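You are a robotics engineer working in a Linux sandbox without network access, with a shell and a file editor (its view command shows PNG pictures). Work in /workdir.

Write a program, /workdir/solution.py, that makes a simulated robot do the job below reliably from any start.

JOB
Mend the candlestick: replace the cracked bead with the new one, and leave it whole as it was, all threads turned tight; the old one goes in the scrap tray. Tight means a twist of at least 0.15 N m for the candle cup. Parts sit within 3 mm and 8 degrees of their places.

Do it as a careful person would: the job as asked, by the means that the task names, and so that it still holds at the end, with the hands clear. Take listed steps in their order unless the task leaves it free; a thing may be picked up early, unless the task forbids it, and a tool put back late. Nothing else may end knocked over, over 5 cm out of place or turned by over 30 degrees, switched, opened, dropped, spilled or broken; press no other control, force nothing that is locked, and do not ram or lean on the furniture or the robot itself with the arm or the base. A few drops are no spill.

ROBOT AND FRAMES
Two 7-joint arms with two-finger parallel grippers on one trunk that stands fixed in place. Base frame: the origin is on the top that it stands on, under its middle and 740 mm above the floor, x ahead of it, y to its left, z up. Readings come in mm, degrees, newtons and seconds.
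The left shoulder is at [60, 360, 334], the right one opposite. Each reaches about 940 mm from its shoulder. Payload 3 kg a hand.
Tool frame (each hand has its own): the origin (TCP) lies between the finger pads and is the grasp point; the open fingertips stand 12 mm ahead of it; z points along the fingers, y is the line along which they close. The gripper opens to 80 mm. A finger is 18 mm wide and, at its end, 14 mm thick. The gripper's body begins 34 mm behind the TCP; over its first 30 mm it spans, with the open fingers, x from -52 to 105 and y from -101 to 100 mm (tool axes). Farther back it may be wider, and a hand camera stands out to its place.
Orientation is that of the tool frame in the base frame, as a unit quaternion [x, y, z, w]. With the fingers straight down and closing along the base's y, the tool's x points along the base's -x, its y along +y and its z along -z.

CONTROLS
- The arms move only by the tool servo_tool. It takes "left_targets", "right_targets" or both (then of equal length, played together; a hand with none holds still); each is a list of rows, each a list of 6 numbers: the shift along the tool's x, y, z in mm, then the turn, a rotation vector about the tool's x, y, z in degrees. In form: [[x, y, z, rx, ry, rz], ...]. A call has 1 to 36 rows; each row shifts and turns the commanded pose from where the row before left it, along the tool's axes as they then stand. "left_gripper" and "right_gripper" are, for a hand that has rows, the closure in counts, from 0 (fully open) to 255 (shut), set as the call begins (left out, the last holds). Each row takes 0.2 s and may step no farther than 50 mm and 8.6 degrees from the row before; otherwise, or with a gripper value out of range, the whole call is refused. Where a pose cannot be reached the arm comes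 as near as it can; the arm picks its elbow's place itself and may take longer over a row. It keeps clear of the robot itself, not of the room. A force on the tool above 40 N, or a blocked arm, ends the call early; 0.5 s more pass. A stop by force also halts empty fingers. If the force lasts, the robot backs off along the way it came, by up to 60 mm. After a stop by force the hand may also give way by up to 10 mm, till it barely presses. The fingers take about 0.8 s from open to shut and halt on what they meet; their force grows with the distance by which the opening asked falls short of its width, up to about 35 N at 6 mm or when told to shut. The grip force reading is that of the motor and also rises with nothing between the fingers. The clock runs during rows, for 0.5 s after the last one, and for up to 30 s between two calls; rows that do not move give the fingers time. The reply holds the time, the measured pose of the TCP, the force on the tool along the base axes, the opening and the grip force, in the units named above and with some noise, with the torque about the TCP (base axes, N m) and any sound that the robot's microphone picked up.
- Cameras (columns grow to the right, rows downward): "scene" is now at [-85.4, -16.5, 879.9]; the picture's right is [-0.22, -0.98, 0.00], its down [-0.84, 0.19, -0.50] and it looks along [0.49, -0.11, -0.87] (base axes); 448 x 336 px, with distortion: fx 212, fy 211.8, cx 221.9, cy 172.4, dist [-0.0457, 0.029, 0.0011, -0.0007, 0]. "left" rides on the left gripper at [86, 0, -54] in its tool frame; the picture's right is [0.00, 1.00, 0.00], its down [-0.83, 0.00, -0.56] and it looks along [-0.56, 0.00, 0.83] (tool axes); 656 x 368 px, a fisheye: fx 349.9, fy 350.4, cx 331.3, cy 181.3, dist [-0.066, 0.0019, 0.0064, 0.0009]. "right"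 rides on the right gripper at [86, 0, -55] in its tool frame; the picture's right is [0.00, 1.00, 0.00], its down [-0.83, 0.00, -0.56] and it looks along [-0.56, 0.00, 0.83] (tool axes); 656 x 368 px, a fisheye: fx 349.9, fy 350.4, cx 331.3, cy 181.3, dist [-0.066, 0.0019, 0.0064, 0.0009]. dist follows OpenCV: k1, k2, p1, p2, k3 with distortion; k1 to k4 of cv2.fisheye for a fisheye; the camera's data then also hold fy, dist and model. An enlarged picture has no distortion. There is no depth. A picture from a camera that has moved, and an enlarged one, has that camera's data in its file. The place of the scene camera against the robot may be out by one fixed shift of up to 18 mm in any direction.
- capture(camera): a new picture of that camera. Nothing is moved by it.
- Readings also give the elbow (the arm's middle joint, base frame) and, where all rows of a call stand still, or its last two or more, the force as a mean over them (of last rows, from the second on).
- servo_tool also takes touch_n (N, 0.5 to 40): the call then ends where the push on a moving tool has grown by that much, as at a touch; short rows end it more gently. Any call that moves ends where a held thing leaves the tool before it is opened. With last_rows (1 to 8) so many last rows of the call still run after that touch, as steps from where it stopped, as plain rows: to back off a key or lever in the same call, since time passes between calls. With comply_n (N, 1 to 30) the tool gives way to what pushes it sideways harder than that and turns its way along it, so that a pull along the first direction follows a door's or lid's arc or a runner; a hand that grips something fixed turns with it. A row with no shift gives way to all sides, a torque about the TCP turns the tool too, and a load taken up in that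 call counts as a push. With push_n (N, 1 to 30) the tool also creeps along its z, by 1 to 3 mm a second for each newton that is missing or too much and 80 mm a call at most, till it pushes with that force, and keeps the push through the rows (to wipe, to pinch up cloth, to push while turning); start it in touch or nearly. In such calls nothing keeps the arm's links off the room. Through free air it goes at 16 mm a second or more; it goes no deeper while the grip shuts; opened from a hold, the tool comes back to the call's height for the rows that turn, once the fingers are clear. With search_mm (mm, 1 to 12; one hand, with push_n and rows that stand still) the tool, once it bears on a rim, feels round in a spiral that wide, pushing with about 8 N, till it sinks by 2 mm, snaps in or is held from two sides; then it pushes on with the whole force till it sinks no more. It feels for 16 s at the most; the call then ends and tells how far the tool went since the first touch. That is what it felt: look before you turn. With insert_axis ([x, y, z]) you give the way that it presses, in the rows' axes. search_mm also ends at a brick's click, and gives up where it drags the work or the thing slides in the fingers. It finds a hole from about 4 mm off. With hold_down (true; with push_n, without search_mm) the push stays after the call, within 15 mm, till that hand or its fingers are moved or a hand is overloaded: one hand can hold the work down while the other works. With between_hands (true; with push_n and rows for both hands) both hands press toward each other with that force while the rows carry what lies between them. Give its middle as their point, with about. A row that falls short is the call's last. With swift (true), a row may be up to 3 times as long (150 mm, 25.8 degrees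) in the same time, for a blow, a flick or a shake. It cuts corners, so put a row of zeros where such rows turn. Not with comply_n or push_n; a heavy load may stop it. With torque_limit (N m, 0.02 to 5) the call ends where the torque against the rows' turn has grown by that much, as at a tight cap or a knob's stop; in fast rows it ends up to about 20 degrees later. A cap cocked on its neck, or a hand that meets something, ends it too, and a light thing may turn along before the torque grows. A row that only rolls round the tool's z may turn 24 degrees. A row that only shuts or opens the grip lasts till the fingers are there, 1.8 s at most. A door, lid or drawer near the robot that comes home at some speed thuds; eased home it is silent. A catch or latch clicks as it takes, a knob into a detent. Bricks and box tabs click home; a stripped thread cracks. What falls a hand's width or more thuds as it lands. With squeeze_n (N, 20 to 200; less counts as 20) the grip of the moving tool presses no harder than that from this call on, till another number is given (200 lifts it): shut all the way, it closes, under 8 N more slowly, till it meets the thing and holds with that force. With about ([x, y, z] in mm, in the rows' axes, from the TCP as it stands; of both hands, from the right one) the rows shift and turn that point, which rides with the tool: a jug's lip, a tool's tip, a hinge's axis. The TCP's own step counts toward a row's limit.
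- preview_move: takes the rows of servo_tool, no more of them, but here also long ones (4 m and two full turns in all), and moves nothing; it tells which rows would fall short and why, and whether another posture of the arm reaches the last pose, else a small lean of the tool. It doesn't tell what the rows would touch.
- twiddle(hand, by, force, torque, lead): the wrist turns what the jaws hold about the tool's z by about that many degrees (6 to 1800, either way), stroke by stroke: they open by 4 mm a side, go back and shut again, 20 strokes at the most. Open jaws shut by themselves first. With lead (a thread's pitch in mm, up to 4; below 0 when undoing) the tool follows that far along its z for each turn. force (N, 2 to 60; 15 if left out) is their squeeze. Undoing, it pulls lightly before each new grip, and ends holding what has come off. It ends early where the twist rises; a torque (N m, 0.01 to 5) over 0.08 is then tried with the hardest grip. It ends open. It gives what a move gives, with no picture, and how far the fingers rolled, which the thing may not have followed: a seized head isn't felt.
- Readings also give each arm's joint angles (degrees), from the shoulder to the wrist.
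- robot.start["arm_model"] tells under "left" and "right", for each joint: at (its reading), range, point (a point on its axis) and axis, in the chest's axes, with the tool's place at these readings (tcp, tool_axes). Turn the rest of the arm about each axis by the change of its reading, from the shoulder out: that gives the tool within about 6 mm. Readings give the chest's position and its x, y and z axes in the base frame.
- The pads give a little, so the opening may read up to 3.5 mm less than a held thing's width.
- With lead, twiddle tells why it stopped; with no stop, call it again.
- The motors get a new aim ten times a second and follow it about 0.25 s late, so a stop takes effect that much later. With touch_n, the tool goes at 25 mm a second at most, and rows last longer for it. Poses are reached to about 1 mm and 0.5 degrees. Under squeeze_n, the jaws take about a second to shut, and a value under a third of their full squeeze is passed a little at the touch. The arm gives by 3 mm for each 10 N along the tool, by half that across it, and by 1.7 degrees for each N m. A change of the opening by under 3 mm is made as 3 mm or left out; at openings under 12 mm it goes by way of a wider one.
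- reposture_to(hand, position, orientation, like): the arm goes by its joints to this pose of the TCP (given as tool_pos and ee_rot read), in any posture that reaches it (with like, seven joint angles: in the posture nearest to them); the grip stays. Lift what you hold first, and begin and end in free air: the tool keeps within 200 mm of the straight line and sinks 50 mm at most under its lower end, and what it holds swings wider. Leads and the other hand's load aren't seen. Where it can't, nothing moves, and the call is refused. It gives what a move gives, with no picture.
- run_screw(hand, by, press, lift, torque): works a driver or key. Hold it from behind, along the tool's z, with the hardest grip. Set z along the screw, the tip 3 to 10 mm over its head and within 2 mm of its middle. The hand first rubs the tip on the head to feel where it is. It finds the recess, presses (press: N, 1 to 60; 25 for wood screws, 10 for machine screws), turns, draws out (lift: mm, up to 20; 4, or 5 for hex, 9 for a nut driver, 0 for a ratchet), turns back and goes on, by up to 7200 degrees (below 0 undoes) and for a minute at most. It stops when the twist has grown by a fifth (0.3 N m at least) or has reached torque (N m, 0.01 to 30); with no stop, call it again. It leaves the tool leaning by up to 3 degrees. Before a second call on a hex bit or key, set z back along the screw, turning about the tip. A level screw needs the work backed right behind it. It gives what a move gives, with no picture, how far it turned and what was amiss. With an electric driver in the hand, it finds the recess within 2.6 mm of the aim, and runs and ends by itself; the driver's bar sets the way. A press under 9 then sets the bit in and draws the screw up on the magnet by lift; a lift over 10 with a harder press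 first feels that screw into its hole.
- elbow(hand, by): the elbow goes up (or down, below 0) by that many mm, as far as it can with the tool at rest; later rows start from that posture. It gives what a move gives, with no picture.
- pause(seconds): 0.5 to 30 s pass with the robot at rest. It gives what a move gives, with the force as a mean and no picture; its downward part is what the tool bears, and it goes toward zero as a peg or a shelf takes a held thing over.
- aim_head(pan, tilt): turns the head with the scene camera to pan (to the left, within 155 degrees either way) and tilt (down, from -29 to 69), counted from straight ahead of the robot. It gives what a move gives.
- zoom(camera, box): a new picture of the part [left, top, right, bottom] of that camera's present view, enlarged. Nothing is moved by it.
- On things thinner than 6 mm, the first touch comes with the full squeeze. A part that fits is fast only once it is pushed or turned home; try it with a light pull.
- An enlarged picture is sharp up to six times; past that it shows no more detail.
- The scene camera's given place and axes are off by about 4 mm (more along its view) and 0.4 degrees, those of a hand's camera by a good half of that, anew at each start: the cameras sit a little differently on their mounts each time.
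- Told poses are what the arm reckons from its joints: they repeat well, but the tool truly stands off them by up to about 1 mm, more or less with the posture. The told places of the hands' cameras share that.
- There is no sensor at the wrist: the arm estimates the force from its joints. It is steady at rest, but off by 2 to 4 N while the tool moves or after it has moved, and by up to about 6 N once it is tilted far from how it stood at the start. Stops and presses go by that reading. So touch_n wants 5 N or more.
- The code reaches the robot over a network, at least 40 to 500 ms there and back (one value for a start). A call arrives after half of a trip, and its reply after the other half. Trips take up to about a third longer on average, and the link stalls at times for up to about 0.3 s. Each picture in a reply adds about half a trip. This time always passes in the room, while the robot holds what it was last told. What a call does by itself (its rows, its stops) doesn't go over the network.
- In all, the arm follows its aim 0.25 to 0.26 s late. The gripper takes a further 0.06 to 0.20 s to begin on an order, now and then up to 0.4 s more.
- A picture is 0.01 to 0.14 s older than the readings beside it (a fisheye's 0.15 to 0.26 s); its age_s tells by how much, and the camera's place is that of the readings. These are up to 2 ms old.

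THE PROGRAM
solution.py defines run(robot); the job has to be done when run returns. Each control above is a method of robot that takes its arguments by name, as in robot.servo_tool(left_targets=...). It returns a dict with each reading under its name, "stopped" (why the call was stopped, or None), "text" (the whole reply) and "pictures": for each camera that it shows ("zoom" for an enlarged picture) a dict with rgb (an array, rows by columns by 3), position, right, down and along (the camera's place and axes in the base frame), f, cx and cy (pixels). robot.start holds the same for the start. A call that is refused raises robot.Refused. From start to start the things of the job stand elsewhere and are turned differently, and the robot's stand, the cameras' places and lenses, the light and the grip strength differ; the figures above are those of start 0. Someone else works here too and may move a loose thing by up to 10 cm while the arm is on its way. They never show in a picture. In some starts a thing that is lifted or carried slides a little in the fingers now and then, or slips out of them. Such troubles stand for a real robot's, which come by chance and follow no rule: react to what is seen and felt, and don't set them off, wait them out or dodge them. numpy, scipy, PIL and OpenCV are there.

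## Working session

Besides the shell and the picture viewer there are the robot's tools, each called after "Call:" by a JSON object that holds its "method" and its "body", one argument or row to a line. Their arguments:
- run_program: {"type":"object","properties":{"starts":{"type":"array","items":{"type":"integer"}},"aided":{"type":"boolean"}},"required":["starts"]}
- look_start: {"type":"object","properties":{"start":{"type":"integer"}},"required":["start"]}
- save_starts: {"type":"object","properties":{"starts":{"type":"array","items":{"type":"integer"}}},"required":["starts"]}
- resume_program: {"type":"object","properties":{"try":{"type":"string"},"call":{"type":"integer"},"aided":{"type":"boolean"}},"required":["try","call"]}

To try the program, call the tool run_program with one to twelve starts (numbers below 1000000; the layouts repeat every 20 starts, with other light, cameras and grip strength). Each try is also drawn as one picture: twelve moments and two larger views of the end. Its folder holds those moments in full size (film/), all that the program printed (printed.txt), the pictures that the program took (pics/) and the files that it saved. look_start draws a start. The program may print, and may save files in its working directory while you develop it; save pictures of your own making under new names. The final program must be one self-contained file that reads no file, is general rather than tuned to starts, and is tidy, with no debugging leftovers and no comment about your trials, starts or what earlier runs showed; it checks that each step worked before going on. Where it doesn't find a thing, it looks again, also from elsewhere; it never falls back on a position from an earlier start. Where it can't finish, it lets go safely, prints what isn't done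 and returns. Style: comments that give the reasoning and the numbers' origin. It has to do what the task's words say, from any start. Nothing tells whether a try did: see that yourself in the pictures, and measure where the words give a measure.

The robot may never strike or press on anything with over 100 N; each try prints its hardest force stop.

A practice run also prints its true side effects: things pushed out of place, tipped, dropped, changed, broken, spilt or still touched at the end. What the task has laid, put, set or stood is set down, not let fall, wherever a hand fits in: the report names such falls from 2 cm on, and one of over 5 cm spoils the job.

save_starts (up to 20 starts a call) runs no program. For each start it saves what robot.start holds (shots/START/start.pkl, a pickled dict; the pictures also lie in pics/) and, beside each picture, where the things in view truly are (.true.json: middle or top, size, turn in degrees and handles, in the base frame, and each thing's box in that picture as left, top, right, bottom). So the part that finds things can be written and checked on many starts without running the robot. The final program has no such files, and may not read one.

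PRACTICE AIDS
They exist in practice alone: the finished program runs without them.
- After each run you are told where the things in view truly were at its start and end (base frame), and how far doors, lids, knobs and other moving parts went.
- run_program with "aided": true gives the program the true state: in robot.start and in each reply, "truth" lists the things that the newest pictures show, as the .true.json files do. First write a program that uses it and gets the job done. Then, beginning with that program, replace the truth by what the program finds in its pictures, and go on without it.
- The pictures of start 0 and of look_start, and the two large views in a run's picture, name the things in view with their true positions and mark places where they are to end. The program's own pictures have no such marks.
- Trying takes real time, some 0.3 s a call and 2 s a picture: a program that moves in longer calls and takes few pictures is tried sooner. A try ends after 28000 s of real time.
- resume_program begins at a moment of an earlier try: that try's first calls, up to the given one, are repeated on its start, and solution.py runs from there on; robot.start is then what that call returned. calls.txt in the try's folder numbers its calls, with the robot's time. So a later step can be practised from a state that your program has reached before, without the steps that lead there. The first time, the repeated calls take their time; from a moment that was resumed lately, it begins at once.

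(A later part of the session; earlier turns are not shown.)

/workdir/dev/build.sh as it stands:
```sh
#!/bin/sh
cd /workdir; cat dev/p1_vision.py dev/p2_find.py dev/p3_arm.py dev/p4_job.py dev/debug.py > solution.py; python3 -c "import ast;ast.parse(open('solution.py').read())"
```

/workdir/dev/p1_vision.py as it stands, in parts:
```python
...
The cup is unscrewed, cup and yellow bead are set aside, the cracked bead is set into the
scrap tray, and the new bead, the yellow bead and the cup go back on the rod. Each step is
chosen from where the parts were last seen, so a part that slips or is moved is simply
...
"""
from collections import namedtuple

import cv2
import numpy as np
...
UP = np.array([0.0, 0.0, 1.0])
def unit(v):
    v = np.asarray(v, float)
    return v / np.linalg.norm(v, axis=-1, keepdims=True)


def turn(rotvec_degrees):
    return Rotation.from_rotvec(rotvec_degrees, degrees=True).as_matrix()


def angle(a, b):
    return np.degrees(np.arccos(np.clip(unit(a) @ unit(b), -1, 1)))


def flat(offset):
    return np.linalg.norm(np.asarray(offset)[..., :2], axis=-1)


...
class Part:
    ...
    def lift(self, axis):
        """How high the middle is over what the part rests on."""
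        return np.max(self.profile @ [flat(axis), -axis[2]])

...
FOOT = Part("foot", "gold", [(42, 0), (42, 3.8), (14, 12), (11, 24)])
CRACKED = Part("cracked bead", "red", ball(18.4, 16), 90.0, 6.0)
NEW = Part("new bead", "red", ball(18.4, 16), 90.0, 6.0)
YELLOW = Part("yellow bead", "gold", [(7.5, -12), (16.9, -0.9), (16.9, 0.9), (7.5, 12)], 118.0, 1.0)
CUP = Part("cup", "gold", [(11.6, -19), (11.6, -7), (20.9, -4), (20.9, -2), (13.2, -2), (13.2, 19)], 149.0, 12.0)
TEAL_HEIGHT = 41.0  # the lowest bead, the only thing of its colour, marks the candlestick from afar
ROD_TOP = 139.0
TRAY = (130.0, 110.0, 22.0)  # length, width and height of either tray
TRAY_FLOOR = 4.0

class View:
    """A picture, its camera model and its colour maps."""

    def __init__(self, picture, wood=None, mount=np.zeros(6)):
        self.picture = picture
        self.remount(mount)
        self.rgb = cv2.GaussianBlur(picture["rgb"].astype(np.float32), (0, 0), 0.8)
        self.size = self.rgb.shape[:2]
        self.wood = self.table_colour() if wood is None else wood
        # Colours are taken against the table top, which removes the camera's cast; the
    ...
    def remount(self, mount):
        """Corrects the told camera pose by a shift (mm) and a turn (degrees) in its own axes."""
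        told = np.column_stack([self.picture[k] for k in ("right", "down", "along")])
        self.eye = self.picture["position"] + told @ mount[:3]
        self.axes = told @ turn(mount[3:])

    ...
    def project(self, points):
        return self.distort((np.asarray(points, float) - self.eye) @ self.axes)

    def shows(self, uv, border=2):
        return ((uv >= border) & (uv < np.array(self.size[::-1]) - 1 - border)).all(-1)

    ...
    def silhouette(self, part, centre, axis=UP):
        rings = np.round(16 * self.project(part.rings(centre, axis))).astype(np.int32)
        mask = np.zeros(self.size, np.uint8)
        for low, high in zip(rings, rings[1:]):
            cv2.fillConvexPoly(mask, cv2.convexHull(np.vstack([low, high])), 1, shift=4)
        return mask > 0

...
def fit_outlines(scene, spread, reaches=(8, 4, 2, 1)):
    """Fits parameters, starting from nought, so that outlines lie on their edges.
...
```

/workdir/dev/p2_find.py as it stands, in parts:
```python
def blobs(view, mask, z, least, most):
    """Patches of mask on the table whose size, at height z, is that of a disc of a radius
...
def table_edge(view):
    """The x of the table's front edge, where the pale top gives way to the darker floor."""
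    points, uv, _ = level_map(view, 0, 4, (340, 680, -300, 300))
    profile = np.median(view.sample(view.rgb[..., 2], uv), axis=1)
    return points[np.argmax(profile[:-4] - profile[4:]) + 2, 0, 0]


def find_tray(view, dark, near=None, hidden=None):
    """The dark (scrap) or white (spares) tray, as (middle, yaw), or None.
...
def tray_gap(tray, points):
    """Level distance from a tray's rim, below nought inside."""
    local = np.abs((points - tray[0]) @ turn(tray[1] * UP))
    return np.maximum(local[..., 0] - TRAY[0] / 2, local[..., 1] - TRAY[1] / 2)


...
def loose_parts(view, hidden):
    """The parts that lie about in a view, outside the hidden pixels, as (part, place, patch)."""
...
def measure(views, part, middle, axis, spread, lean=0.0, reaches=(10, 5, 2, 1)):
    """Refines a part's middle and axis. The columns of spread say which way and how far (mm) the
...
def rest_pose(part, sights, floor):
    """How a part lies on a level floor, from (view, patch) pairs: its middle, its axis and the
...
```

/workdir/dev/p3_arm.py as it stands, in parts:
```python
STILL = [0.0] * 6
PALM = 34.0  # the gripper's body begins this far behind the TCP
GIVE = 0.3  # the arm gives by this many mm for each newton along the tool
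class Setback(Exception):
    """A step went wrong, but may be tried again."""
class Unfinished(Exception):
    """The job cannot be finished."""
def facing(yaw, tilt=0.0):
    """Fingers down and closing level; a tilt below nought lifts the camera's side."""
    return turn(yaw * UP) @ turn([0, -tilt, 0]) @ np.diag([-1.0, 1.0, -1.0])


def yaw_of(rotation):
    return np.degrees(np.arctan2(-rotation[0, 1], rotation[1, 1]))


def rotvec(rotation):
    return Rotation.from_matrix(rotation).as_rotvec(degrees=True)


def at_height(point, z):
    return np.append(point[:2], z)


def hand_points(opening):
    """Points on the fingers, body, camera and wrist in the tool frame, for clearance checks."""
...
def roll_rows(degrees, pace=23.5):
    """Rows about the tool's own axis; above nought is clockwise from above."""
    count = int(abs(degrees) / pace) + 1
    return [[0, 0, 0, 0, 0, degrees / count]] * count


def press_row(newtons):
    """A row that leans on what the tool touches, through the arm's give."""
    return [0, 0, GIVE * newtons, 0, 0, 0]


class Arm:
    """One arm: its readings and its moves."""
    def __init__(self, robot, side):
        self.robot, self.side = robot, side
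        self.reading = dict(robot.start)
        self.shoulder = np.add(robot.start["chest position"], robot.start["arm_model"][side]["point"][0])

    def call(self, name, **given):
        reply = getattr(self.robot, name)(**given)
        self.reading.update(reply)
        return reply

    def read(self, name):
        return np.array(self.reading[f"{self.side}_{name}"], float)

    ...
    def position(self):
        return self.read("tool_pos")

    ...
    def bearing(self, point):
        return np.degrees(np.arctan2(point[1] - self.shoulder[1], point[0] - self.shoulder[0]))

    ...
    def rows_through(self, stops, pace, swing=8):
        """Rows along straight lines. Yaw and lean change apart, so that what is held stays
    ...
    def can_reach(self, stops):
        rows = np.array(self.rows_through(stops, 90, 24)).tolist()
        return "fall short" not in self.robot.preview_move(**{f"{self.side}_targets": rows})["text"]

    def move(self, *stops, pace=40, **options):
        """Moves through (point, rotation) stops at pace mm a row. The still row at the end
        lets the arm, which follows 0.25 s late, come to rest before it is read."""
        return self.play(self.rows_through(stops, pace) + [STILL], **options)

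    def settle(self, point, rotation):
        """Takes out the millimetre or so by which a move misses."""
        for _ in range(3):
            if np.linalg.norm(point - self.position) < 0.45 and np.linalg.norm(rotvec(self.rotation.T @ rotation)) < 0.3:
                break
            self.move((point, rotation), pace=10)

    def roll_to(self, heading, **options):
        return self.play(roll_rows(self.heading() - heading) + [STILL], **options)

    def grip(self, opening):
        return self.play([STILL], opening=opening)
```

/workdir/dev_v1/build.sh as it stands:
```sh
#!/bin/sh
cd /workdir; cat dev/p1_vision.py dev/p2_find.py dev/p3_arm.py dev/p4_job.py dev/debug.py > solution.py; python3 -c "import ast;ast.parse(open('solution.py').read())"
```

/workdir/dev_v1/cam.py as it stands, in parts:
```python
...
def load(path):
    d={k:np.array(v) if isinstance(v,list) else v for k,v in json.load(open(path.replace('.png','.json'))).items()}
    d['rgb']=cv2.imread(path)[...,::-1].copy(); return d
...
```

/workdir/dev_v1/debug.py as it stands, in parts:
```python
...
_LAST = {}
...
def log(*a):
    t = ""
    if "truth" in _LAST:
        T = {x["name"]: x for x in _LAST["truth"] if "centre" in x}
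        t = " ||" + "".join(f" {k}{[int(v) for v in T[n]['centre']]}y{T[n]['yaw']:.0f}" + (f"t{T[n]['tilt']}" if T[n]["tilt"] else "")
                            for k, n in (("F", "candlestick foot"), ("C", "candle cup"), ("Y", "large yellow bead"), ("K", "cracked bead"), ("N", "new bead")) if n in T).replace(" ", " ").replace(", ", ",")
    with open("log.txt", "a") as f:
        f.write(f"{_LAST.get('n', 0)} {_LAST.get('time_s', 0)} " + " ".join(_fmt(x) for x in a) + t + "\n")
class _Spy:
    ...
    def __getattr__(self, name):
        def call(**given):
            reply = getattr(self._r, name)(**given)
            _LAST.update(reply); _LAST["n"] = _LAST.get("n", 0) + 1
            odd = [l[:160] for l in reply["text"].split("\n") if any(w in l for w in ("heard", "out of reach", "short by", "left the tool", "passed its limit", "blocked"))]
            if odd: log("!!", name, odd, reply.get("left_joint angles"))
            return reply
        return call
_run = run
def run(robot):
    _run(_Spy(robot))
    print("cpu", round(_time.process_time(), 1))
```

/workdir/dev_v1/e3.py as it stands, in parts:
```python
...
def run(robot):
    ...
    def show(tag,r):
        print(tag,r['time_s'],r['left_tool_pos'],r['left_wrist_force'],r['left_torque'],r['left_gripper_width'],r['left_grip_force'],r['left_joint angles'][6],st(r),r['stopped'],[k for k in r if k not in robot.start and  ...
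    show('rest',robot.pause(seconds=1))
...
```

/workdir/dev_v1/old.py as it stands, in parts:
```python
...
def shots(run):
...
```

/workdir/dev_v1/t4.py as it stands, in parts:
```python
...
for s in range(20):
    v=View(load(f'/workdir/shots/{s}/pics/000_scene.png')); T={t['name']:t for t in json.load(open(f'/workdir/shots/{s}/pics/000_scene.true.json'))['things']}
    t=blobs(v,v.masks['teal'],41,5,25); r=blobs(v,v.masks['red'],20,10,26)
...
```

```bash
cd /workdir && cat > dev/p4_job.py <<'EOF'


TRAVEL = 195.0  # TCP height at which the fingers pass over the cup, and a held cup over the rod
LOOKOUT = (260.0, -34.0)  # TCP height and tilt at which the hand camera sees 350 by 850 mm straight below it
TILTS = (-45.0, 15.0)  # between these, neither the gripper's body nor its camera meets the table
HEADINGS = range(-180, 91, 15)  # they keep the last joint 29 degrees inside its stops
OPEN = 56.0  # 7 mm a side clear of the cup's flange, and the fingers still fit into a tray

Held = namedtuple("Held", "part middle axis")  # middle and axis in the tool frame


class OutOfReach(Setback):
    """No way to hold the hand gets it to a place."""


def plumb_tilt(axis):
    """The tilt of the hand that stands an axis of the tool frame most nearly upright."""
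    return -np.degrees(np.arctan2(axis[0], -axis[2]))


class Bench:
    """What is known of the table, with the ways to look at it and to move over it."""

    def __init__(self, robot):
        self.robot, self.arm = robot, Arm(robot, "left")
        self.edge = self.stick = self.scrap = self.spares = None
        self.stack = [CRACKED, YELLOW, CUP]  # the parts on the rod that have to do with the job
        self.loose = {}  # where each part that lies about was last seen
        self.held = None
        self.wood = None
        self.mount = np.zeros(6)  # how the hand camera is off its told pose
        self.off_centre = 0.0  # where along the tool's y the pads meet
        self.shunned = []  # headings with which the present step has failed
        picture = robot.start["pictures"]["left"]
        axes = camera_axes(picture)
        self.tool_in_camera = ((self.arm.position - picture["position"]) @ axes, axes.T @ self.arm.rotation)

    # Moving

    def checked(self, stopped):
        """After a move: is the part still in the fingers, and did the hand run free?"""
        if self.held and not self.gripping():
            raise Setback(f"the {self.held.part.name} slipped from the fingers")
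        if stopped:
            raise Setback(stopped)

    def gripping(self):
        """The parts are 23 to 42 mm across wherever they are gripped, the rod is 6."""
        return 15 < self.arm.width < 46 and "left the tool" not in (self.arm.reading["stopped"] or "")

    def route(self, point, rotation):
        """The stops on the way to a pose: up, over everything and down, unless it is next door."""
        here, now = self.arm.position, self.arm.rotation
        stops = [(point, rotation)]
        if flat(point - here) > 12 or np.linalg.norm(rotvec(now.T @ rotation)) > 10:
            if point[2] < TRAVEL - 3:
                stops.insert(0, (at_height(point, TRAVEL), rotation))
            if here[2] < TRAVEL - 3:
                stops.insert(0, (at_height(here, TRAVEL), now))
        return stops

    def travel(self, point, rotation, **options):
        self.checked(self.arm.move(*self.route(point, rotation), pace=28 if self.held else 40, **options))
        if np.linalg.norm(point - self.arm.position) > 6:
            raise Setback("the arm fell short")

    def reach(self, point, rotation):
        """The last of the way down round a part: slowly, and no further if a finger lands on something."""
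        self.checked(self.arm.move((point, rotation), pace=5, touch_n=10))

    def rise(self, height=TRAVEL, pace=30):
        if self.arm.position[2] < height - 3:
            self.checked(self.arm.move((at_height(self.arm.position, height), self.arm.rotation), pace=pace))

    def clearance(self, point, rotation, but):
        """The least gap between the open hand and what stands on the table."""
        points = point + hand_points(OPEN) @ rotation.T
        posts = [(place, 22, 42) for part, place in self.loose.items() if part is not but]  # place, radius, top
        if but is not FOOT and self.stick is not None:
            posts += [(self.stick, 22, 175), (self.stick, 42, 12)]
        gaps = [np.maximum(flat(points - place) - radius, points[:, 2] - top) for place, radius, top in posts]
        gaps += [np.maximum(np.abs(tray_gap(tray, points) + 2) - 3, points[:, 2] - TRAY[2])
                 for tray in (self.scrap, self.spares) if tray]
        return np.min(gaps, initial=np.inf)

    def plan(self, middle, ahead=0.0, tilts=(0,), but=None, cost=lambda rotation: 0):
        """The tool's rotation for having middle ahead of the TCP. Up to 12 mm of room for the hand
        count most, then the caller's cost and the order of the tilts, then a short way for the wrist."""
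        options = []
        for rank, tilt in enumerate(tilts):
            for heading in HEADINGS:
                rotation = facing(self.arm.bearing(middle) + heading, tilt)
                point = middle - ahead * rotation[:, 2]
                score = 4 * min(self.clearance(point, rotation, but), 12) - cost(rotation) - 5 * rank
                score -= 0.04 * abs(heading - self.arm.heading()) + sum(8 * (abs(heading - h) < 40) for h in self.shunned)
                options.append((score, point, rotation))
        for score, point, rotation in sorted(options, key=lambda option: -option[0]):
            # A closer look will still shift the place, so the arm must reach a little round it too.
            around = [(point + [x, y, 0], rotation) for x, y in ((10, 10), (10, -10), (-10, -10), (-10, 10))]
            if self.arm.can_reach(self.route(point, rotation) + around):
                log("plan", middle, score, self.arm.heading(middle, rotation), plumb_tilt(UP @ rotation))
                return rotation
        raise OutOfReach("a place is out of the arm's reach")

    def tcp_for(self, middle, rotation, ahead):
        return middle - rotation @ [0, self.off_centre, ahead]

    def free_spot(self):
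        """A place on the table to set a part down, with room for the hand and in easy reach."""
        x, y = np.meshgrid(np.arange(150, self.edge - 60, 10), np.arange(-300, 280, 10))
        spots = np.stack([x, y, 0 * x], -1).reshape(-1, 3).astype(float)
        reach = flat(spots - self.arm.shoulder)
        # The hand is 100 mm wide to either side; the mast and the other shoulder are 60 and 150 in radius.
        room = [flat(spots - self.stick) - 135, reach - 350, 680 - reach, flat(spots) - 200,
                flat(spots - self.arm.shoulder * [1, -1, 1]) - 280, self.edge - 110 - spots[:, 0]]
        room += [tray_gap(tray, spots) - 55 for tray in (self.scrap, self.spares) if tray]
        room += [flat(spots - place) - 95 for place in self.loose.values()]
        score = np.minimum(room, 0).sum(0) - 0.03 * flat(spots - self.stick) + 0.04 * np.minimum(self.edge - spots[:, 0], 200)
        return spots[score.argmax()]

    # Looking

    def look(self):
        view = View(self.arm.call("capture", camera="left")["pictures"]["left"], self.wood, self.mount)
        self.wood = view.wood
        return view

    def survey(self):
        """A first, rough plan of the table from the head; what it misses the hand looks for later."""
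        whole = View(self.arm.call("capture", camera="scene")["pictures"]["scene"])
        self.edge = table_edge(whole)
        uv = whole.project([[x, y, 0] for x in (60, 560) for y in (-520, 400)])
        box = np.clip([*uv.min(0), *uv.max(0)], 0, np.tile(whole.size[::-1], 2))
        # Enlarged, since a bead is only eight pixels wide in the plain picture.
        view = View(self.arm.call("zoom", camera="scene", box=box.round().tolist())["pictures"]["zoom"], whole.wood)
        self.scrap, self.spares = find_tray(view, True), find_tray(view, False)
        for place, _ in blobs(view, view.masks["teal"], TEAL_HEIGHT, 6, 25)[:1]:
            self.stick = at_height(place, 0)
            for bead, _ in blobs(view, view.masks["red"], 20, 12, 26):
                if flat(bead - self.stick) > 60:
                    self.loose.setdefault(NEW, bead)
        log("survey", self.edge, self.stick, self.scrap, self.spares, self.loose.get(NEW))

    def search(self, what, near, detect, yaw=None):
        """Looks till detect(view) finds something: over the place where it was last seen, then from
        higher up, then all over the table, each time both ways round. Returns the view and the find."""
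        places = [np.array(place) for place in ((200, -60), (400, -200), (400, 150))]
        posts = [(place, *LOOKOUT, way) for way in (0, 90) for place in places]
        if near is not None:
            posts = [(near, TRAVEL, 0, yaw), (near, *LOOKOUT, yaw), (near, *LOOKOUT, self.arm.bearing(near))] + posts
        for place, height, tilt, way in posts:
            def askew(rotation):
                return 0 if way is None else 30 * abs(np.sin(np.radians(yaw_of(rotation) - way)))

            point = at_height(place, height)
            try:
                rotation = self.plan(point, tilts=(tilt,), cost=askew)
            except OutOfReach:
                continue
            self.travel(point, rotation)
            view = self.look()
            found = detect(view)
            if found:
                return view, found
            log("not seen", what, point)
        raise Unfinished(f"the {what} was not found")

    def see_stick(self, view):
        """Measures where the foot stands; returns whether it was seen."""
        guesses = [] if self.stick is None else [(self.stick, (4, 2, 1))]
        guesses += [(at_height(place, 0), (20, 10, 4, 2, 1))
                    for place, _ in blobs(view, view.masks["teal"], TEAL_HEIGHT, 6, 28)]
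        for guess, reaches in guesses:
            if view.shows(view.project(guess), 25):
                place, _, share = measure([view], FOOT, guess, UP, np.diag([30, 30, 0]), reaches=reaches)
                if share > 0.4:
                    self.stick = place
                    return True
        return False

    def watch_stick(self):
        """A view that bears out that the candlestick stands about where it stood."""
        view, before = self.look(), self.stick
        if not self.see_stick(view) or flat(self.stick - before) > 8:
            raise Setback("the candlestick is not where it stood")
        return view

    def hover(self):
        """Brings the hand over the candlestick, wherever that now stands. Returns the view from there."""
        for _ in range(4):
            view, _ = self.search("candlestick", self.stick, self.see_stick)
            if np.linalg.norm(at_height(self.stick, TRAVEL) - self.arm.position) < 10:
                return view
        raise Setback("the hand does not get over the candlestick")

    def on_rod(self, view, part, height):
        """The height of a part's middle on the rod, or None if it isn't within 5 mm of the given one."""
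        play = 0.15 if part is CUP else 0.6  # a bead's bore is 2 mm wider than the rod
        middle, _, share = measure([view], part, at_height(self.stick, height), UP, np.diag([play, play, 3]), reaches=(5, 2, 1))
        log("on_rod", part.name, middle - self.stick, share)
        return middle[2] if share > 0.35 else None

    def see_held(self, view):
        """Measures anew how the held part sits in the fingers."""
        part, middle, axis = self.held
        axes = camera_axes(view.picture)
        point, rotation = view.picture["position"] + axes @ self.tool_in_camera[0], axes @ self.tool_in_camera[1]
        guess = ([view], part, point + rotation @ middle, rotation @ axis)
        # From one view, the distance shows only in the size, and shade makes that seem smaller. So
        # the part is taken to sit as it was gripped, unless another pose fits clearly better.
        firm = measure(*guess, rotation @ np.diag([0.05, 1, 2]), reaches=(1.5, 1))
        slid = measure(*guess, rotation @ np.diag([6, 1, 6]), 0.15 if part.colour == "gold" else 0.0)
        middle, axis, share = slid if slid[2] > firm[2] + 0.1 else firm
        log("held", part.name, *[[(m - point) @ rotation, np.degrees((a @ rotation)[:2]), s] for m, a, s in (firm, slid)])
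        if share < 0.3:
            raise Setback(f"the {part.name} is not to be seen in the fingers")
        self.held = Held(part, (middle - point) @ rotation, axis @ rotation)

    def floor(self, place):
        return TRAY_FLOOR * any(tray and tray_gap(tray, place) < 0 for tray in (self.scrap, self.spares))

    def sight(self, view, part):
        """A loose part's patch in a view and its pose from that alone, or None."""
        self.see_stick(view)
        hidden = np.any([view.silhouette(piece, at_height(self.stick, piece.seat)) for piece in (FOOT, *self.stack)], axis=0)
        found = [(place, patch) for seen, place, patch in loose_parts(view, cv2.dilate(np.uint8(hidden), np.ones((7, 7))) > 0)
                 if seen is part and place[0] < self.edge]
        for place, patch in sorted(found, key=lambda find: flat(find[0] - self.arm.position)):
            # A tray that the part is in or beside may have been moved as well.
            if self.scrap and tray_gap(self.scrap, place) < 70:
                self.scrap = find_tray(view, True, self.scrap[0]) or self.scrap
            if self.spares and tray_gap(self.spares, place) < 70:
                self.spares = find_tray(view, False, self.spares[0]) or self.spares
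            middle, axis, share = rest_pose(part, [(view, patch)], self.floor(place))
            log("sight", part.name, middle, axis, share)
            if share > 0.45:
                return patch, middle, axis
        return None

    def locate(self, part):
        """Finds a loose part. Returns its middle, its axis and the last view of it."""
        def find(yaw=None):
            view, (patch, self.loose[part], axis) = self.search(part.name, self.loose.get(part), lambda v: self.sight(v, part), yaw)
            return (view, patch), axis

        sight, axis = find()
        if axis[2] < 0.99 or flat(self.loose[part] - self.arm.position) > 100:
            # One view leaves open whether a part leans toward the camera or away: look from the side too.
            first, (sight, axis) = sight, find(yaw_of(self.arm.rotation) + 90)
            middle, both, share = rest_pose(part, [first, sight], self.floor(self.loose[part]))
            log("both", middle, both, share)
            if share > 0.45:
                self.loose[part], axis = middle, both
        return self.loose[part], axis, sight[0]
EOF
cat > dev/p5_steps.py <<'EOF'


WHOLE = (NEW, YELLOW, CUP)
PITCH = 1.0  # of the cup's thread
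LEAD_IN = 155.3  # the cup's height when it rests on the start of its thread; on the rod's tip it is 158
PUSH = 22.0  # the loose foot slips at 0.15 N m by its own weight, at over 0.35 N m under this push
TIGHT = 0.25  # the 0.15 N m that are asked for, and twice the noise of a torque reading


class Job(Bench):
    """The steps of the job. Each one either does its part or raises a Setback."""

    def __init__(self, robot):
        super().__init__(robot)
        self.calibrated = self.scrapped = self.tight = self.done = False
        self.regrip = False  # the held part has to be set down and taken anew

    # The hand

    def clasp(self):
        self.arm.grip(0)
        log("clasp", self.arm.width)
        if not self.gripping():
            raise Setback("the fingers shut on nothing")

    def hold(self, part, middle, axis=UP):
        """Notes that the part that was seen at this pose is now in the fingers, which centre it."""
        middle = (middle - self.arm.position) @ self.arm.rotation
        self.held = Held(part, np.array([middle[0], self.off_centre, middle[2]]), axis @ self.arm.rotation)
        self.regrip = False
        self.loose.pop(part, None)
        if part in self.stack:
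            self.stack.remove(part)

    def release(self):
        self.held = None
        self.arm.grip(OPEN)

    def sits_well(self, part, middle, axis):
        """Whether a part so held can go on the rod. The cup turns about the tool's axis, so it must
        not lean; for a bead the hand can."""
        return np.linalg.norm(middle - [0, 0, part.ahead]) < 7 and angle(axis, -UP) < (4 if part is CUP else 20)

    def held_middle(self):
        return self.arm.position + self.arm.rotation @ self.held.middle

    def calibrate(self):
        """Finds how the hand camera really sits from views of the foot and cup all round. The
        told pose is off by up to 4 mm, and the beads pass over the rod with only 1 mm to spare."""
        self.hover()
        low, high = self.wrist_range()
        views = []
        for heading in np.linspace(high - (high - low) / 9, low, 3):
            self.checked(self.arm.roll_to(heading, opening=OPEN))
            views.append(self.watch_stick())
        self.reach(at_height(self.stick, CUP.seat + CUP.ahead), facing(yaw_of(self.arm.rotation)))
        views.append(self.look())

        def scene(x):
            for view in views:
                view.remount(x[:6])
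            return [(view, part, self.stick + [*x[6:], part.seat], UP) for view in views for part in (FOOT, CUP)]

        x, shares = fit_outlines(scene, np.array([3, 3, 4, 0.3, 0.3, 0.3, 10, 10]))
        log("mount", x, shares)
        if min(shares) < 0.35:
            raise Setback("the views of the candlestick do not agree")
        self.mount, self.stick = x[:6], self.stick + [*x[6:], 0]
        # The pads centre the cup, which shows where they meet.
        self.arm.settle(at_height(self.stick, CUP.seat + CUP.ahead), self.arm.rotation)
        self.clasp()
        middle, _, share = measure([self.look()], CUP, at_height(self.stick, CUP.seat), UP, np.diag([2, 2, 0.2]), reaches=(2, 1))
        self.off_centre = ((middle - self.arm.position) @ self.arm.rotation)[1]
        log("off_centre", self.off_centre, share)
        self.release()
        self.calibrated = True

    # Parts on the table

    def pick(self, part):
        middle, axis, view = self.locate(part)

        def cost(rotation):
            """A part that lies is gripped so that tilting the hand can stand it up."""
            own = axis @ rotation
            left = angle(facing(0, np.clip(plumb_tilt(own), *TILTS)) @ own, UP)
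            return left + 10 * (not self.sits_well(part, part.ahead * UP, own))

        rotation = self.plan(middle, part.ahead, (0, TILTS[1], -25, TILTS[0]), part, cost)
        # Aslant, 6 mm keep the fingertips' corners off the table and the cup's flange between the pads.
        ahead = part.ahead if angle(axis @ rotation, -UP) < 1 else 6.0
        lean = 0.1 if part.colour == "gold" and axis[2] < 0.99 else 0.0
        views = [view]
        for above in (70, 0):
            point = self.tcp_for(middle, rotation, ahead) + above * UP
            if above:
                self.travel(point, rotation, opening=OPEN)
            else:
                self.reach(point, rotation)
            # Views from several heights give the place by parallax, to about 0.3 mm.
            views.append(self.look())
            middle, axis, share = measure(views, part, middle, axis, np.diag([5, 5, 2]), lean, (5, 2, 1))
            log("pick", part.name, middle, axis, share)
            if share < 0.35:
                raise Setback(f"the {part.name} is not where it lay")
        self.arm.settle(self.tcp_for(middle, rotation, ahead), rotation)
        self.clasp()
        self.hold(part, middle, axis)

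    def set_down(self, place):
        """Sets the held part down, as nearly upright as the hand can tilt, and sees where it stays."""
        part = self.held.part
        tilt = np.clip(plumb_tilt(self.held.axis), *TILTS)
        # The lesser tilt is for a tray, whose rim the gripper's body has to clear.
        rotation = self.plan(at_height(place, self.floor(place) + part.half), self.held.middle[2], (tilt, max(tilt, -35)))

        def resting():
            middle = at_height(place, self.floor(place) + part.lift(rotation @ self.held.axis))
            return middle - rotation @ self.held.middle

        self.travel(resting() + 45 * UP, rotation)  # over anything that may have come to lie there
        self.see_held(self.look())
        for _ in range(2):  # the force reading may feign a touch, but hardly twice
            self.arm.move((resting() - 6 * UP, rotation), pace=4, touch_n=6)
            self.checked(None)
            log("lowered", self.arm.position - resting())
            if self.arm.position[2] < resting()[2] + 5:
                break
        else:
            raise Setback(f"something is under the {part.name}")
        self.loose[part] = self.held_middle()
        self.release()
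        self.rise()
        self.locate(part)

    def discard(self):
        self.rise()
        near = self.scrap[0] if self.scrap else None
        _, self.scrap = self.search("scrap tray", near, lambda view: find_tray(view, True))
        if flat(self.scrap[0] - self.arm.position) < 60:  # else it was seen from afar: look again from above
            self.set_down(self.scrap[0])
            self.scrapped = tray_gap(self.scrap, self.loose[CRACKED]) < -10

    # Parts on the rod

    def take_off(self, part):
        self.hover()
        # From above, the rod's tip would meet the palm before the pads got round the cracked bead.
        tilt, ahead = (-50, 4.0) if part is CRACKED else (0, part.ahead)
        rotation = self.plan(at_height(self.stick, part.seat), ahead, (tilt,), FOOT)
        self.travel(self.tcp_for(at_height(self.stick, part.seat + 55), rotation, ahead), rotation, opening=OPEN)
        self.watch_stick()
        middle = at_height(self.stick, part.seat)
        self.reach(self.tcp_for(middle, rotation, ahead), rotation)
        self.arm.settle(self.tcp_for(middle, rotation, ahead), rotation)
        self.clasp()
        self.hold(part, middle)
        self.rise(ROD_TOP + part.half + 25, pace=10)
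        self.see_held(self.look())

    def upright(self, rotation):
        """The rotation, leaned so that the held part's axis is plumb."""
        axis = rotation @ self.held.axis
        return turn(unit(np.cross(axis, UP) + 1e-12) * angle(axis, UP)) @ rotation

    def thread(self, rotation):
        """Lowers the held part over the rod's tip, as far as it goes. Returns whether it went on."""
        part = self.held.part

        def pose(height):
            aim = self.upright(rotation)
            return at_height(self.stick, height) - aim @ self.held.middle, aim

        self.travel(*pose(ROD_TOP + part.half + 7))
        self.see_held(self.watch_stick())
        self.arm.settle(*pose(ROD_TOP + part.half + 4))
        # A bead goes to its seat, or till the rod's tip is 2.5 mm from the palm; it slides the rest.
        by_palm = ROD_TOP - (PALM - 2.5 + self.held.middle[2]) / abs(self.held.axis[2])
        home, slack = (LEAD_IN, 1.2) if part is CUP else (max(part.seat, by_palm), 3.0)
        # 12 N push a part that is up to 2 mm off down the tip's chamfer; else the hand feels round.
        stopped = self.arm.move(pose(by_palm if by_palm > part.seat else home - 4), pace=4, touch_n=12)
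        self.checked(None)
        log("thread", self.held_middle() - self.stick, home, stopped and stopped[:70])
        if self.held_middle()[2] > home + slack:
            self.arm.play([STILL] * 2, push_n=12, search_mm=4, insert_axis=(-UP @ self.arm.rotation).tolist())
            self.checked(None)
            log("felt", self.held_middle() - self.stick, self.arm.reading["text"][:200])
        self.watch_stick()
        return self.held_middle()[2] < home + slack and flat(self.held_middle() - self.stick) < 5

    def put_on(self):
        part = self.held.part
        self.see_held(self.hover())
        if not self.sits_well(*self.held):
            return
        if part is CUP:
            low, high = self.wrist_range()
            rotation = facing(self.arm.bearing(self.stick) + high)
        else:
            rotation = self.plan(at_height(self.stick, part.seat + 10), part.ahead, (plumb_tilt(self.held.axis),), FOOT)
        if not (self.thread(rotation) or self.thread(rotation)):
            raise Setback(f"the {part.name} does not go on the rod")
        if part is CUP:
            # Only its thread holds the cup, so it gets its first stroke before the fingers open.
            self.stroke(high - low, 0)
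            if self.comes_off():
                raise Setback("the cup's thread did not take")
        self.release()
        self.stack.append(part)
        if part is not CUP and self.on_rod(self.hover(), part, part.seat) is None:
            raise Setback(f"the {part.name} is not on its seat")

    # The cup's thread

    def wrist_range(self):
        """The headings between which the hand, now over the candlestick, can roll clear of the robot."""
        def free(heading):
            rotation = facing(self.arm.bearing(self.stick) + heading)
            return self.arm.can_reach([(at_height(self.stick, z), rotation) for z in (TRAVEL, CUP.seat + CUP.ahead)])

        low, high = (next(filter(free, order), 0) for order in (HEADINGS, reversed(HEADINGS)))
        if high - low < 75:
            raise OutOfReach("the hand has no room to turn the cup")
        return low, high

    def come_to_cup(self):
        """Brings the open fingers round the cup. Returns its height and the wrist's range."""
        height = self.on_rod(self.hover(), CUP, (CUP.seat + LEAD_IN) / 2)
        if height is None:
            raise Setback("the cup is not on the rod")
        low, high = self.wrist_range()
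        rotation = facing(yaw_of(self.arm.rotation))
        self.reach(self.tcp_for(at_height(self.stick, height), rotation, CUP.ahead), rotation)
        return height, low, high

    def take_cup(self, heading, height):
        """Winds the open hand back to a heading and grips the cup, wherever the last stroke has
        left the foot. Returns the cup's height."""
        self.checked(self.arm.roll_to(heading, opening=OPEN))
        height = self.on_rod(self.watch_stick(), CUP, height)
        if height is None:
            raise Setback("the cup is not on the rod")
        rotation = facing(self.arm.bearing(self.stick) + heading)
        self.arm.settle(self.tcp_for(at_height(self.stick, height), rotation, CUP.ahead), rotation)
        self.clasp()
        return height

    def roll_cup(self, rows, **options):
        return self.arm.play(rows, about=[0, self.off_centre, 0], **options)

    def stroke(self, degrees, firm):
        """Turns the cup, clockwise above nought, leaning on it lightly so that the foot stays put;
        the first degrees of them, given as firm, slowly and under the whole push."""
        rows = [press_row(PUSH), *roll_rows(firm, 8), press_row(6 - PUSH)] if firm else [press_row(6)]
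        rows += roll_rows(degrees - firm) + [[0, 0, PITCH * degrees / 360 - GIVE * 6, 0, 0, 0]]
        self.checked(self.roll_cup(rows))

    def comes_off(self):
        """A light pull of 3 mm: a free cup follows all the way, while on its thread the arm gives instead."""
        before = self.arm.position[2]
        self.checked(self.arm.play([[0, 0, -1, 0, 0, 0]] * 3 + [STILL] * 3))
        free = self.arm.position[2] - before > 2.0
        log("pull", self.arm.position[2] - before)
        if not free:
            self.checked(self.arm.play([[0, 0, 3, 0, 0, 0]]))
        return free

    def unscrew(self):
        height, low, high = self.come_to_cup()
        for _ in range(12 * 360 // (high - low)):  # twice the turns that the thread has
            height = self.take_cup(low, height)
            self.stroke(low - high, -40 if height < CUP.seat + 0.45 else 0)
            height += PITCH * (high - low) / 360
            if height > LEAD_IN - 1 and self.comes_off():
                self.hold(CUP, self.arm.position + self.arm.rotation @ [0, 0, CUP.ahead])
                self.rise(pace=8)
                self.see_held(self.watch_stick())
                return
            self.release()
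        raise Setback("the cup does not come off")

    def twist(self):
        return self.arm.read("torque")[2]

    def tighten(self, span):
        """Turns the gripped cup under the whole push till it resists, and lets go. Returns the twist it bore."""
        self.roll_cup([STILL] * 4, push_n=PUSH)
        slack, twists = self.twist(), []
        stopped = self.roll_cup(roll_rows(span - 25, 7.5), push_n=PUSH, torque_limit=TIGHT)
        log("turned", self.arm.heading(), slack, self.twist(), self.arm.read("wrist_force"), stopped and stopped[:80])
        if stopped:
            # A stop lets the twist go. Small steps build it up again, by about 0.04 N m each, to be read at rest.
            self.roll_cup([STILL] * 4, push_n=PUSH)
            while len(twists) < 6 and sum(twists[-2:]) / 2 - slack < 0.4:
                self.roll_cup([[0, 0, 0, 0, 0, 4], STILL], push_n=PUSH)
                twists.append(self.twist())
                log("step", self.arm.heading(), twists[-1], self.arm.read("wrist_force"), self.arm.reading["stopped"])
        self.arm.play([press_row(-PUSH)])
        self.release()
        # The reading has an offset of up to 0.1 N m, which the empty hand shows.
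        offset = np.mean([self.arm.call("pause", seconds=0.5)["left_torque"][2] for _ in range(4)])
        log("offset", offset)
        return np.mean(twists[-3:]) - offset if twists else 0.0

    def screw_down(self):
        height, low, high = self.come_to_cup()
        tries = 0
        for _ in range(12 * 360 // (high - low)):
            expected, height = height, self.take_cup(high, height)
            # The height is seen to about 0.3 mm, which is 110 degrees: so much is left for the slow turn.
            free = min(high - low, 360 * (height - CUP.seat) / PITCH - 130)
            if free > 90 and height < expected + 0.6:
                self.stroke(free, 0)
                height -= PITCH * free / 360
                self.release()
                continue
            twist = self.tighten(high - low)
            height = self.on_rod(self.watch_stick(), CUP, height) or height
            log("twist", twist, height)
            if twist > TIGHT and height < CUP.seat + 0.8:
                self.tight = True
                return
            if twist > TIGHT:  # fast, but not down: it is cocked, and has to be started anew
                self.unscrew()
                return
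            tries += twist > 0.1
            if tries == 3:
                raise Unfinished("the foot slips before the cup is tight")
        raise Setback("the cup does not go down")

    # The whole job

    def inspect(self):
        """A last look at the scrap tray and at the candlestick."""
        place, _, _ = self.locate(CRACKED)
        self.scrapped = tray_gap(self.scrap, place) < -10
        height = self.on_rod(self.hover(), CUP, CUP.seat)
        self.tight = height is not None and height < CUP.seat + 0.8
        self.done = self.scrapped and self.tight

    def step(self):
        """Does what comes next, going by where the parts are."""
        missing = [part for part in WHOLE if part not in self.stack]
        if not self.calibrated:
            self.calibrate()
        elif self.held and self.held.part is CRACKED:
            self.discard()
        elif self.held and self.held.part is missing[0] and not self.regrip and self.sits_well(*self.held):
            self.put_on()
        elif self.held:
            self.set_down(self.free_spot())
        elif CRACKED in self.stack and CUP in self.stack:
            self.unscrew()
        elif CRACKED in self.stack:
            self.take_off(self.stack[-1])
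        elif not self.scrapped:
            self.pick(CRACKED)
        elif missing:
            self.pick(missing[0])
        elif not self.tight:
            self.screw_down()
        else:
            self.inspect()

    def take_stock(self):
        """After a setback: frees the hand, and sees where the candlestick and the part in question are."""
        self.shunned.append(self.arm.heading())
        if self.held and self.gripping():
            self.regrip = True
            self.rise(pace=10)
            self.hover()
            return
        if self.held:
            part = self.held.part
            self.loose[part] = self.held_middle()
            if all(other.seat < part.seat for other in self.stack) and flat(self.loose[part] - self.stick) < 30:
                self.stack.append(part)  # it may well have fallen onto the rod
        self.release()
        self.arm.call("pause", seconds=2)  # for what has fallen to come to rest
        self.rise()
        view = self.hover()
        if self.calibrated and self.stack:
            top = self.stack[-1]
            if self.on_rod(view, top, top.seat + 3 * (top is CUP)) is None:
                self.stack.pop()
                self.loose[top] = self.stick
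                self.locate(top)
            else:
                self.loose.pop(top, None)

    def mend(self):
        self.survey()
        # The right arm has no part in this: it makes room, high over the side of the table.
        right = Arm(self.robot, "right")
        right.play(right.rows_through([(at_height(right.shoulder + [240, -380, 0], 430), facing(-60))], 48))
        setbacks, shaken = 0, False
        for _ in range(90):  # 14 steps do it when nothing goes wrong
            try:
                if shaken:
                    self.take_stock()
                else:
                    self.step()
                    if not self.held:
                        self.shunned = []
                shaken = False
            except (Setback, self.robot.Refused) as why:
                print(f"Setback: {why}")
                log("SETBACK", why)
                setbacks, shaken = setbacks + 1, True
            if self.done or setbacks > 20:
                break
        if not self.done:
            raise Unfinished("too much has gone wrong")

    def withdraw(self):
        """Sets down what is still in the hand, and takes the hand clear."""
        with suppress(Setback, Unfinished, self.robot.Refused):
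            if self.held and self.gripping():
                self.set_down(self.free_spot())
        with suppress(Setback, self.robot.Refused):
            if self.held and self.gripping():
                self.arm.move((at_height(self.arm.position, 12), self.arm.rotation), pace=5, touch_n=6)
            self.release()
            self.rise(TRAVEL + 100)

    def undone(self):
        left = [f"the {part.name} is not on the rod" for part in WHOLE if part not in self.stack]
        left += ["the cracked bead is not in the scrap tray"] * (not self.scrapped)
        return "; ".join(left + ["the cup is not tight"] * (not self.tight)) or "the last check"


def run(robot):
    job = Job(robot)
    try:
        job.mend()
        print("The candlestick is mended.")
    except Unfinished as why:
        print(f"Stopped, since {why}. Not done: {job.undone()}.")
    finally:
        job.withdraw()
EOF
python3 - <<'EOF'
s=open('dev/p1_vision.py').read()
s=s.replace("from collections import namedtuple\n","from collections import namedtuple\nfrom contextlib import suppress\n")
s=s.replace('''class View:
''','''def camera_axes(picture):
    return np.column_stack([picture[k] for k in ("right", "down", "along")])


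class View:
''')
s=s.replace('''told = np.column_stack([self.picture[k] for k in ("right", "down", "along")])''','''told = camera_axes(self.picture)''')
open('dev/p1_vision.py','w').write(s)
s=open('dev/p3_arm.py').read()
s=s.replace("self.reading = dict(robot.start)","self.reading = dict(robot.start, stopped=None)")
open('dev/p3_arm.py','w').write(s)
open('dev/build.sh','w').write('''#!/bin/sh
# build.sh [extra files]: the program with the debug harness
cd /workdir; cat dev/p1_vision.py dev/p2_find.py dev/p3_arm.py dev/p4_job.py dev/p5_steps.py "$@" dev/debug.py > solution.py; python3 -c "import ast;ast.parse(open('solution.py').read())"
''')
EOF
sh dev/build.sh; python3 -m pyflakes solution.py 2>&1 | head; wc -l solution.py
```

```text
python3.13: No module named pyflakes
1265 solution.py
```

```bash
cd /workdir && python3 - <<'EOF'
s=open('dev/p5_steps.py').read()
s=s.replace("self.arm.position) < 60:  # else it was seen from afar: look again from above","self.arm.position) < 25:  # else it may be partly out of view: the next step looks again")
s=s.replace('''        stopped = self.arm.move(pose(by_palm if by_palm > part.seat else home - 4), pace=4, touch_n=12)
''','''        stopped = self.arm.move(pose(max(by_palm, home - 8)), pace=3, touch_n=12)
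''')
s=s.replace('''            self.checked(None)
            log("felt",''','''            self.checked(None)
            self.arm.play([press_row(-12)])
            log("felt",''').replace('''log("felt", self.held_middle() - self.stick, self.arm.reading["text"][:200])''','''log("felt", self.held_middle() - self.stick)''')
s=s.replace('''        if part is CUP:
            # Only its thread holds the cup, so it gets its first stroke before the fingers open.
            self.stroke(high - low, 0)
            if self.comes_off():
                raise Setback("the cup's thread did not take")
        self.release()
        self.stack.append(part)
''','''        self.held = None
        self.stack.append(part)
        if part is CUP:
            # Only its thread holds the cup, so it gets its first stroke before the fingers open.
            self.stroke(high - low, 0)
            if self.comes_off():
                raise Setback("the cup's thread did not take")
        self.release()
''')
s=s.replace('''        """A light pull of 3 mm: a free cup follows all the way, while on its thread the arm gives instead."""''',
'''        """Tries the cup with a pull of 3 mm. If it is free it follows all the way, and is then held;
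        on its thread it follows by a millimetre at most, as the arm gives instead."""''')
s=s.replace('''        if not free:
            self.checked(self.arm.play([[0, 0, 3, 0, 0, 0]]))
        return free
''','''        if free:
            self.hold(CUP, self.arm.position + self.arm.rotation @ [0, 0, CUP.ahead])
        else:
            self.checked(self.arm.play([[0, 0, 3, 0, 0, 0]]))
        return free
''')
s=s.replace('''                self.hold(CUP, self.arm.position + self.arm.rotation @ [0, 0, CUP.ahead])
                self.rise(pace=8)
''','''                self.rise(pace=8)
''')
a=s.index("        if self.held:\n            part = self.held.part\n            self.loose[part]"); b=s.index("    def mend(self)")
s=s[:a]+'''        lost = self.held and self.held.part
        if lost:
            self.loose[lost] = self.held_middle()
            if all(part.seat < lost.seat for part in self.stack) and flat(self.loose[lost] - self.stick) < 30:
                self.stack.append(lost)  # it may well have fallen onto the rod
        self.release()
        self.arm.call("pause", seconds=2)  # for what has fallen to come to rest
        self.rise()
        view = self.hover()
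        if self.calibrated and self.stack:
            top = self.stack[-1]
            if self.on_rod(view, top, (top.seat + LEAD_IN) / 2 if top is CUP else top.seat) is None:
                lost = self.stack.pop()
                self.loose[lost] = self.stick
            else:
                self.loose.pop(top, None)
        if lost in self.loose:
            self.locate(lost)

'''+s[b:]
open('dev/p5_steps.py','w').write(s)
s=open('dev/p4_job.py').read()
s=s.replace("flat(self.stick - before) > 8","flat(self.stick - before) > 12")
open('dev/p4_job.py','w').write(s)
s=open('dev/debug.py').read()
s=s.replace('''            _LAST.update(reply); _LAST["n"] = _LAST.get("n", 0) + 1
''','''            _LAST["n"] = _LAST.get("n", 0) + 1
            if name == "preview_move":
                if "fall short" in reply["text"]: log("veto", reply["text"][26:130])
                return reply
            _LAST.update(reply)
            if "search_mm" in given: log("search:", reply["text"].split("time_s")[0][:400].replace("\\n", " "))
''')
open('dev/debug.py','w').write(s)
EOF
sh dev/build.sh
cat > dev/t5.py <<'EOF'
import pickle,json,time
exec(open('/workdir/solution.py').read())
log=lambda *a:None
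class R: pass
ims=[]
for s in range(20):
    r=R(); r.start=pickle.load(open(f'/workdir/shots/{s}/start.pkl','rb')); j=Job(r); v=View(r.start['pictures']['scene'])
    j.arm.can_reach=lambda stops:True
    T={t['name']:t for t in json.load(open(f'/workdir/shots/{s}/pics/000_scene.true.json'))['things']}
    j.edge=table_edge(v); j.scrap=find_tray(v,True); j.spares=find_tray(v,False); j.stick=np.array(T['candlestick foot']['centre'])*[1,1,0]; j.loose[NEW]=np.array(T['new bead']['centre'])
    im=np.full((330,480,3),255,np.uint8); P=lambda p:(int(240-p[1]/2),int(310-p[0]/2))
    cv2.line(im,P([j.edge,500]),P([j.edge,-500]),(0,0,0))
    for c,rad in (([0,0],50),([60,360],100),([60,-360],100),(j.stick,42)): cv2.circle(im,P(c),rad//2,(0,0,0))
    for t in (j.scrap,j.spares): cv2.polylines(im,[np.array([P(t[0]+turn(t[1]*UP)@[a*65,b*55,0]) for a,b in((1,1),(1,-1),(-1,-1),(-1,1))])],True,(0,0,0))
    o=f'{s} stick-right {flat(j.stick-[60,-360,0]):.0f} mast {flat(j.stick):.0f}'
    for part in (CUP,YELLOW):
        m=j.free_spot(); R_=j.plan(m+part.half*UP,part.ahead); o+=f' {m[:2]} c{j.clearance(m+(part.half+part.ahead)*UP,R_,None):.0f}'; j.loose[part]=m; cv2.circle(im,P(m),10,(0,0,255) if part is CUP else (0,200,200),-1)
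    R_=j.plan(j.loose[NEW],6,(0,15,-25,-45),NEW); o+=f' new t{plumb_tilt(UP@R_):.0f} c{j.clearance(j.loose[NEW]-6*R_[:,2],R_,NEW):.0f}'
    print(o); cv2.putText(im,str(s),(3,14),0,.5,(0,0,0)); ims.append(cv2.resize(im,None,fx=.7,fy=.7,interpolation=cv2.INTER_AREA))
cv2.imwrite('/tmp/s.png',np.vstack([np.hstack(ims[i:i+5]) for i in range(0,20,5)]))
EOF
python3 dev/t5.py
cat > dev/t9.py <<'EOF'
exec(open('/workdir/dev/old.py').read())
import time
np.set_printoptions(precision=2,suppress=True,linewidth=200)
for run in ['011_start1','011_start2']:
    S,m,w=shots(run)
    for n,p,T,L in S[::3]:
        v=View(load(p),w,m); t0=time.time()
        hidden=np.any([v.silhouette(q,T[k]*([1,1,0] if k=='F' else 1)) for q,k in ((FOOT,'F'),(CUP,'C'),(YELLOW,'Y'),(NEW,'N'),(CRACKED,'K')) if T[k][2]>40],axis=0)
        for part,place,patch in loose_parts(v,cv2.dilate(np.uint8(hidden),np.ones((7,7)))>0):
            k={CUP:'C',YELLOW:'Y',NEW:'N',CRACKED:'K'}[part]
            c,a,s=rest_pose(part,[(v,patch)],4*(k in 'KN'))
            if np.linalg.norm(c-T[k])>2.5 or a[2]<0.99 or s<0.7: print(run,n,k,v.project(place).round(),c-T[k],a,round(s,2),round(time.time()-t0,1))
EOF
python3 dev/t9.py
```

```text
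0 stick-right 443 mast 416 [ 280. -130.] c13 [310.  10.] c21 new t-0 c6
1 stick-right 356 mast 265 [ 340. -170.] c16 [380.   0.] c19 new t15 c9
2 stick-right 360 mast 225 [310.  70.] c18 [360. -40.] c18 new t-0 c12
3 stick-right 355 mast 236 [360. -90.] c21 [350.  20.] c14 new t-0 c13
4 stick-right 399 mast 283 [ 270. -170.] c31 [330. 100.] c14 new t-0 c13
5 stick-right 320 mast 240 [ 320. -180.] c15 [320.  10.] c15 new t-0 c7
6 stick-right 342 mast 215 [270.  70.] c15 [ 330. -120.] c13 new t-0 c10
7 stick-right 347 mast 301 [200.  10.] c35 [370.  10.] c14 new t-0 c5
8 stick-right 294 mast 276 [280.   0.] c14 [ 360. -200.] c25 new t-0 c5
9 stick-right 409 mast 339 [ 280. -180.] c16 [ 210. -110.] c12 new t-0 c12
10 stick-right 380 mast 193 [ 290. -100.] c15 [320.  50.] c13 new t-0 c16
11 stick-right 410 mast 399 [320.  10.] c43 [250. -90.] c12 new t-0 c14
12 stick-right 237 mast 294 [290. -70.] c14 [ 360. -190.] c25 new t-0 c13
13 stick-right 364 mast 383 [230. -90.] c57 [340. -10.] c16 new t-0 c12
14 stick-right 441 mast 372 [ 250. -110.] c12 [250.  20.] c14 new t-0 c13
15 stick-right 379 mast 326 [280.  50.] c33 [200. -10.] c16 new t-0 c8
16 stick-right 256 mast 218 [210.   0.] c15 [300. -80.] c14 new t-0 c13
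17 stick-right 213 mast 313 [ 330. -140.] c27 [180. -90.] c35 new t-0 c12
18 stick-right 350 mast 304 [200.  10.] c43 [360.  20.] c12 new t-0 c10
19 stick-right 324 mast 273 [320.  20.] c16 [210.  30.] c33 new t-0 c8
011_start1 122 N [  3. 136.] [-2.86 -4.15  2.39] [-0.54  0.82  0.17] 1.0 0.2
011_start1 122 C [121.  10.] [-1.83 -2.83  0.91] [0.61 0.61 0.51] 0.85 0.4
011_start1 122 Y [ 61. 236.] [-2.45 -3.18 -0.01] [0. 0. 1.] 1.0 0.4
011_start1 164 K [610. 166.] [ 2.23  1.39 -0.04] [0. 0. 1.] 0.93 0.1
011_start2 97 N [ 86. 154.] [ 1.81 -1.87 -0.08] [0. 0. 1.] 1.0 0.1
011_start2 112 N [ 77. 306.] [ 1.56 -2.1  -0.05] [0. 0. 1.] 0.96 0.1
011_start2 133 C [528.  21.] [0.16 0.42 0.92] [-0.72  0.33  0.61] 0.82 0.2
```

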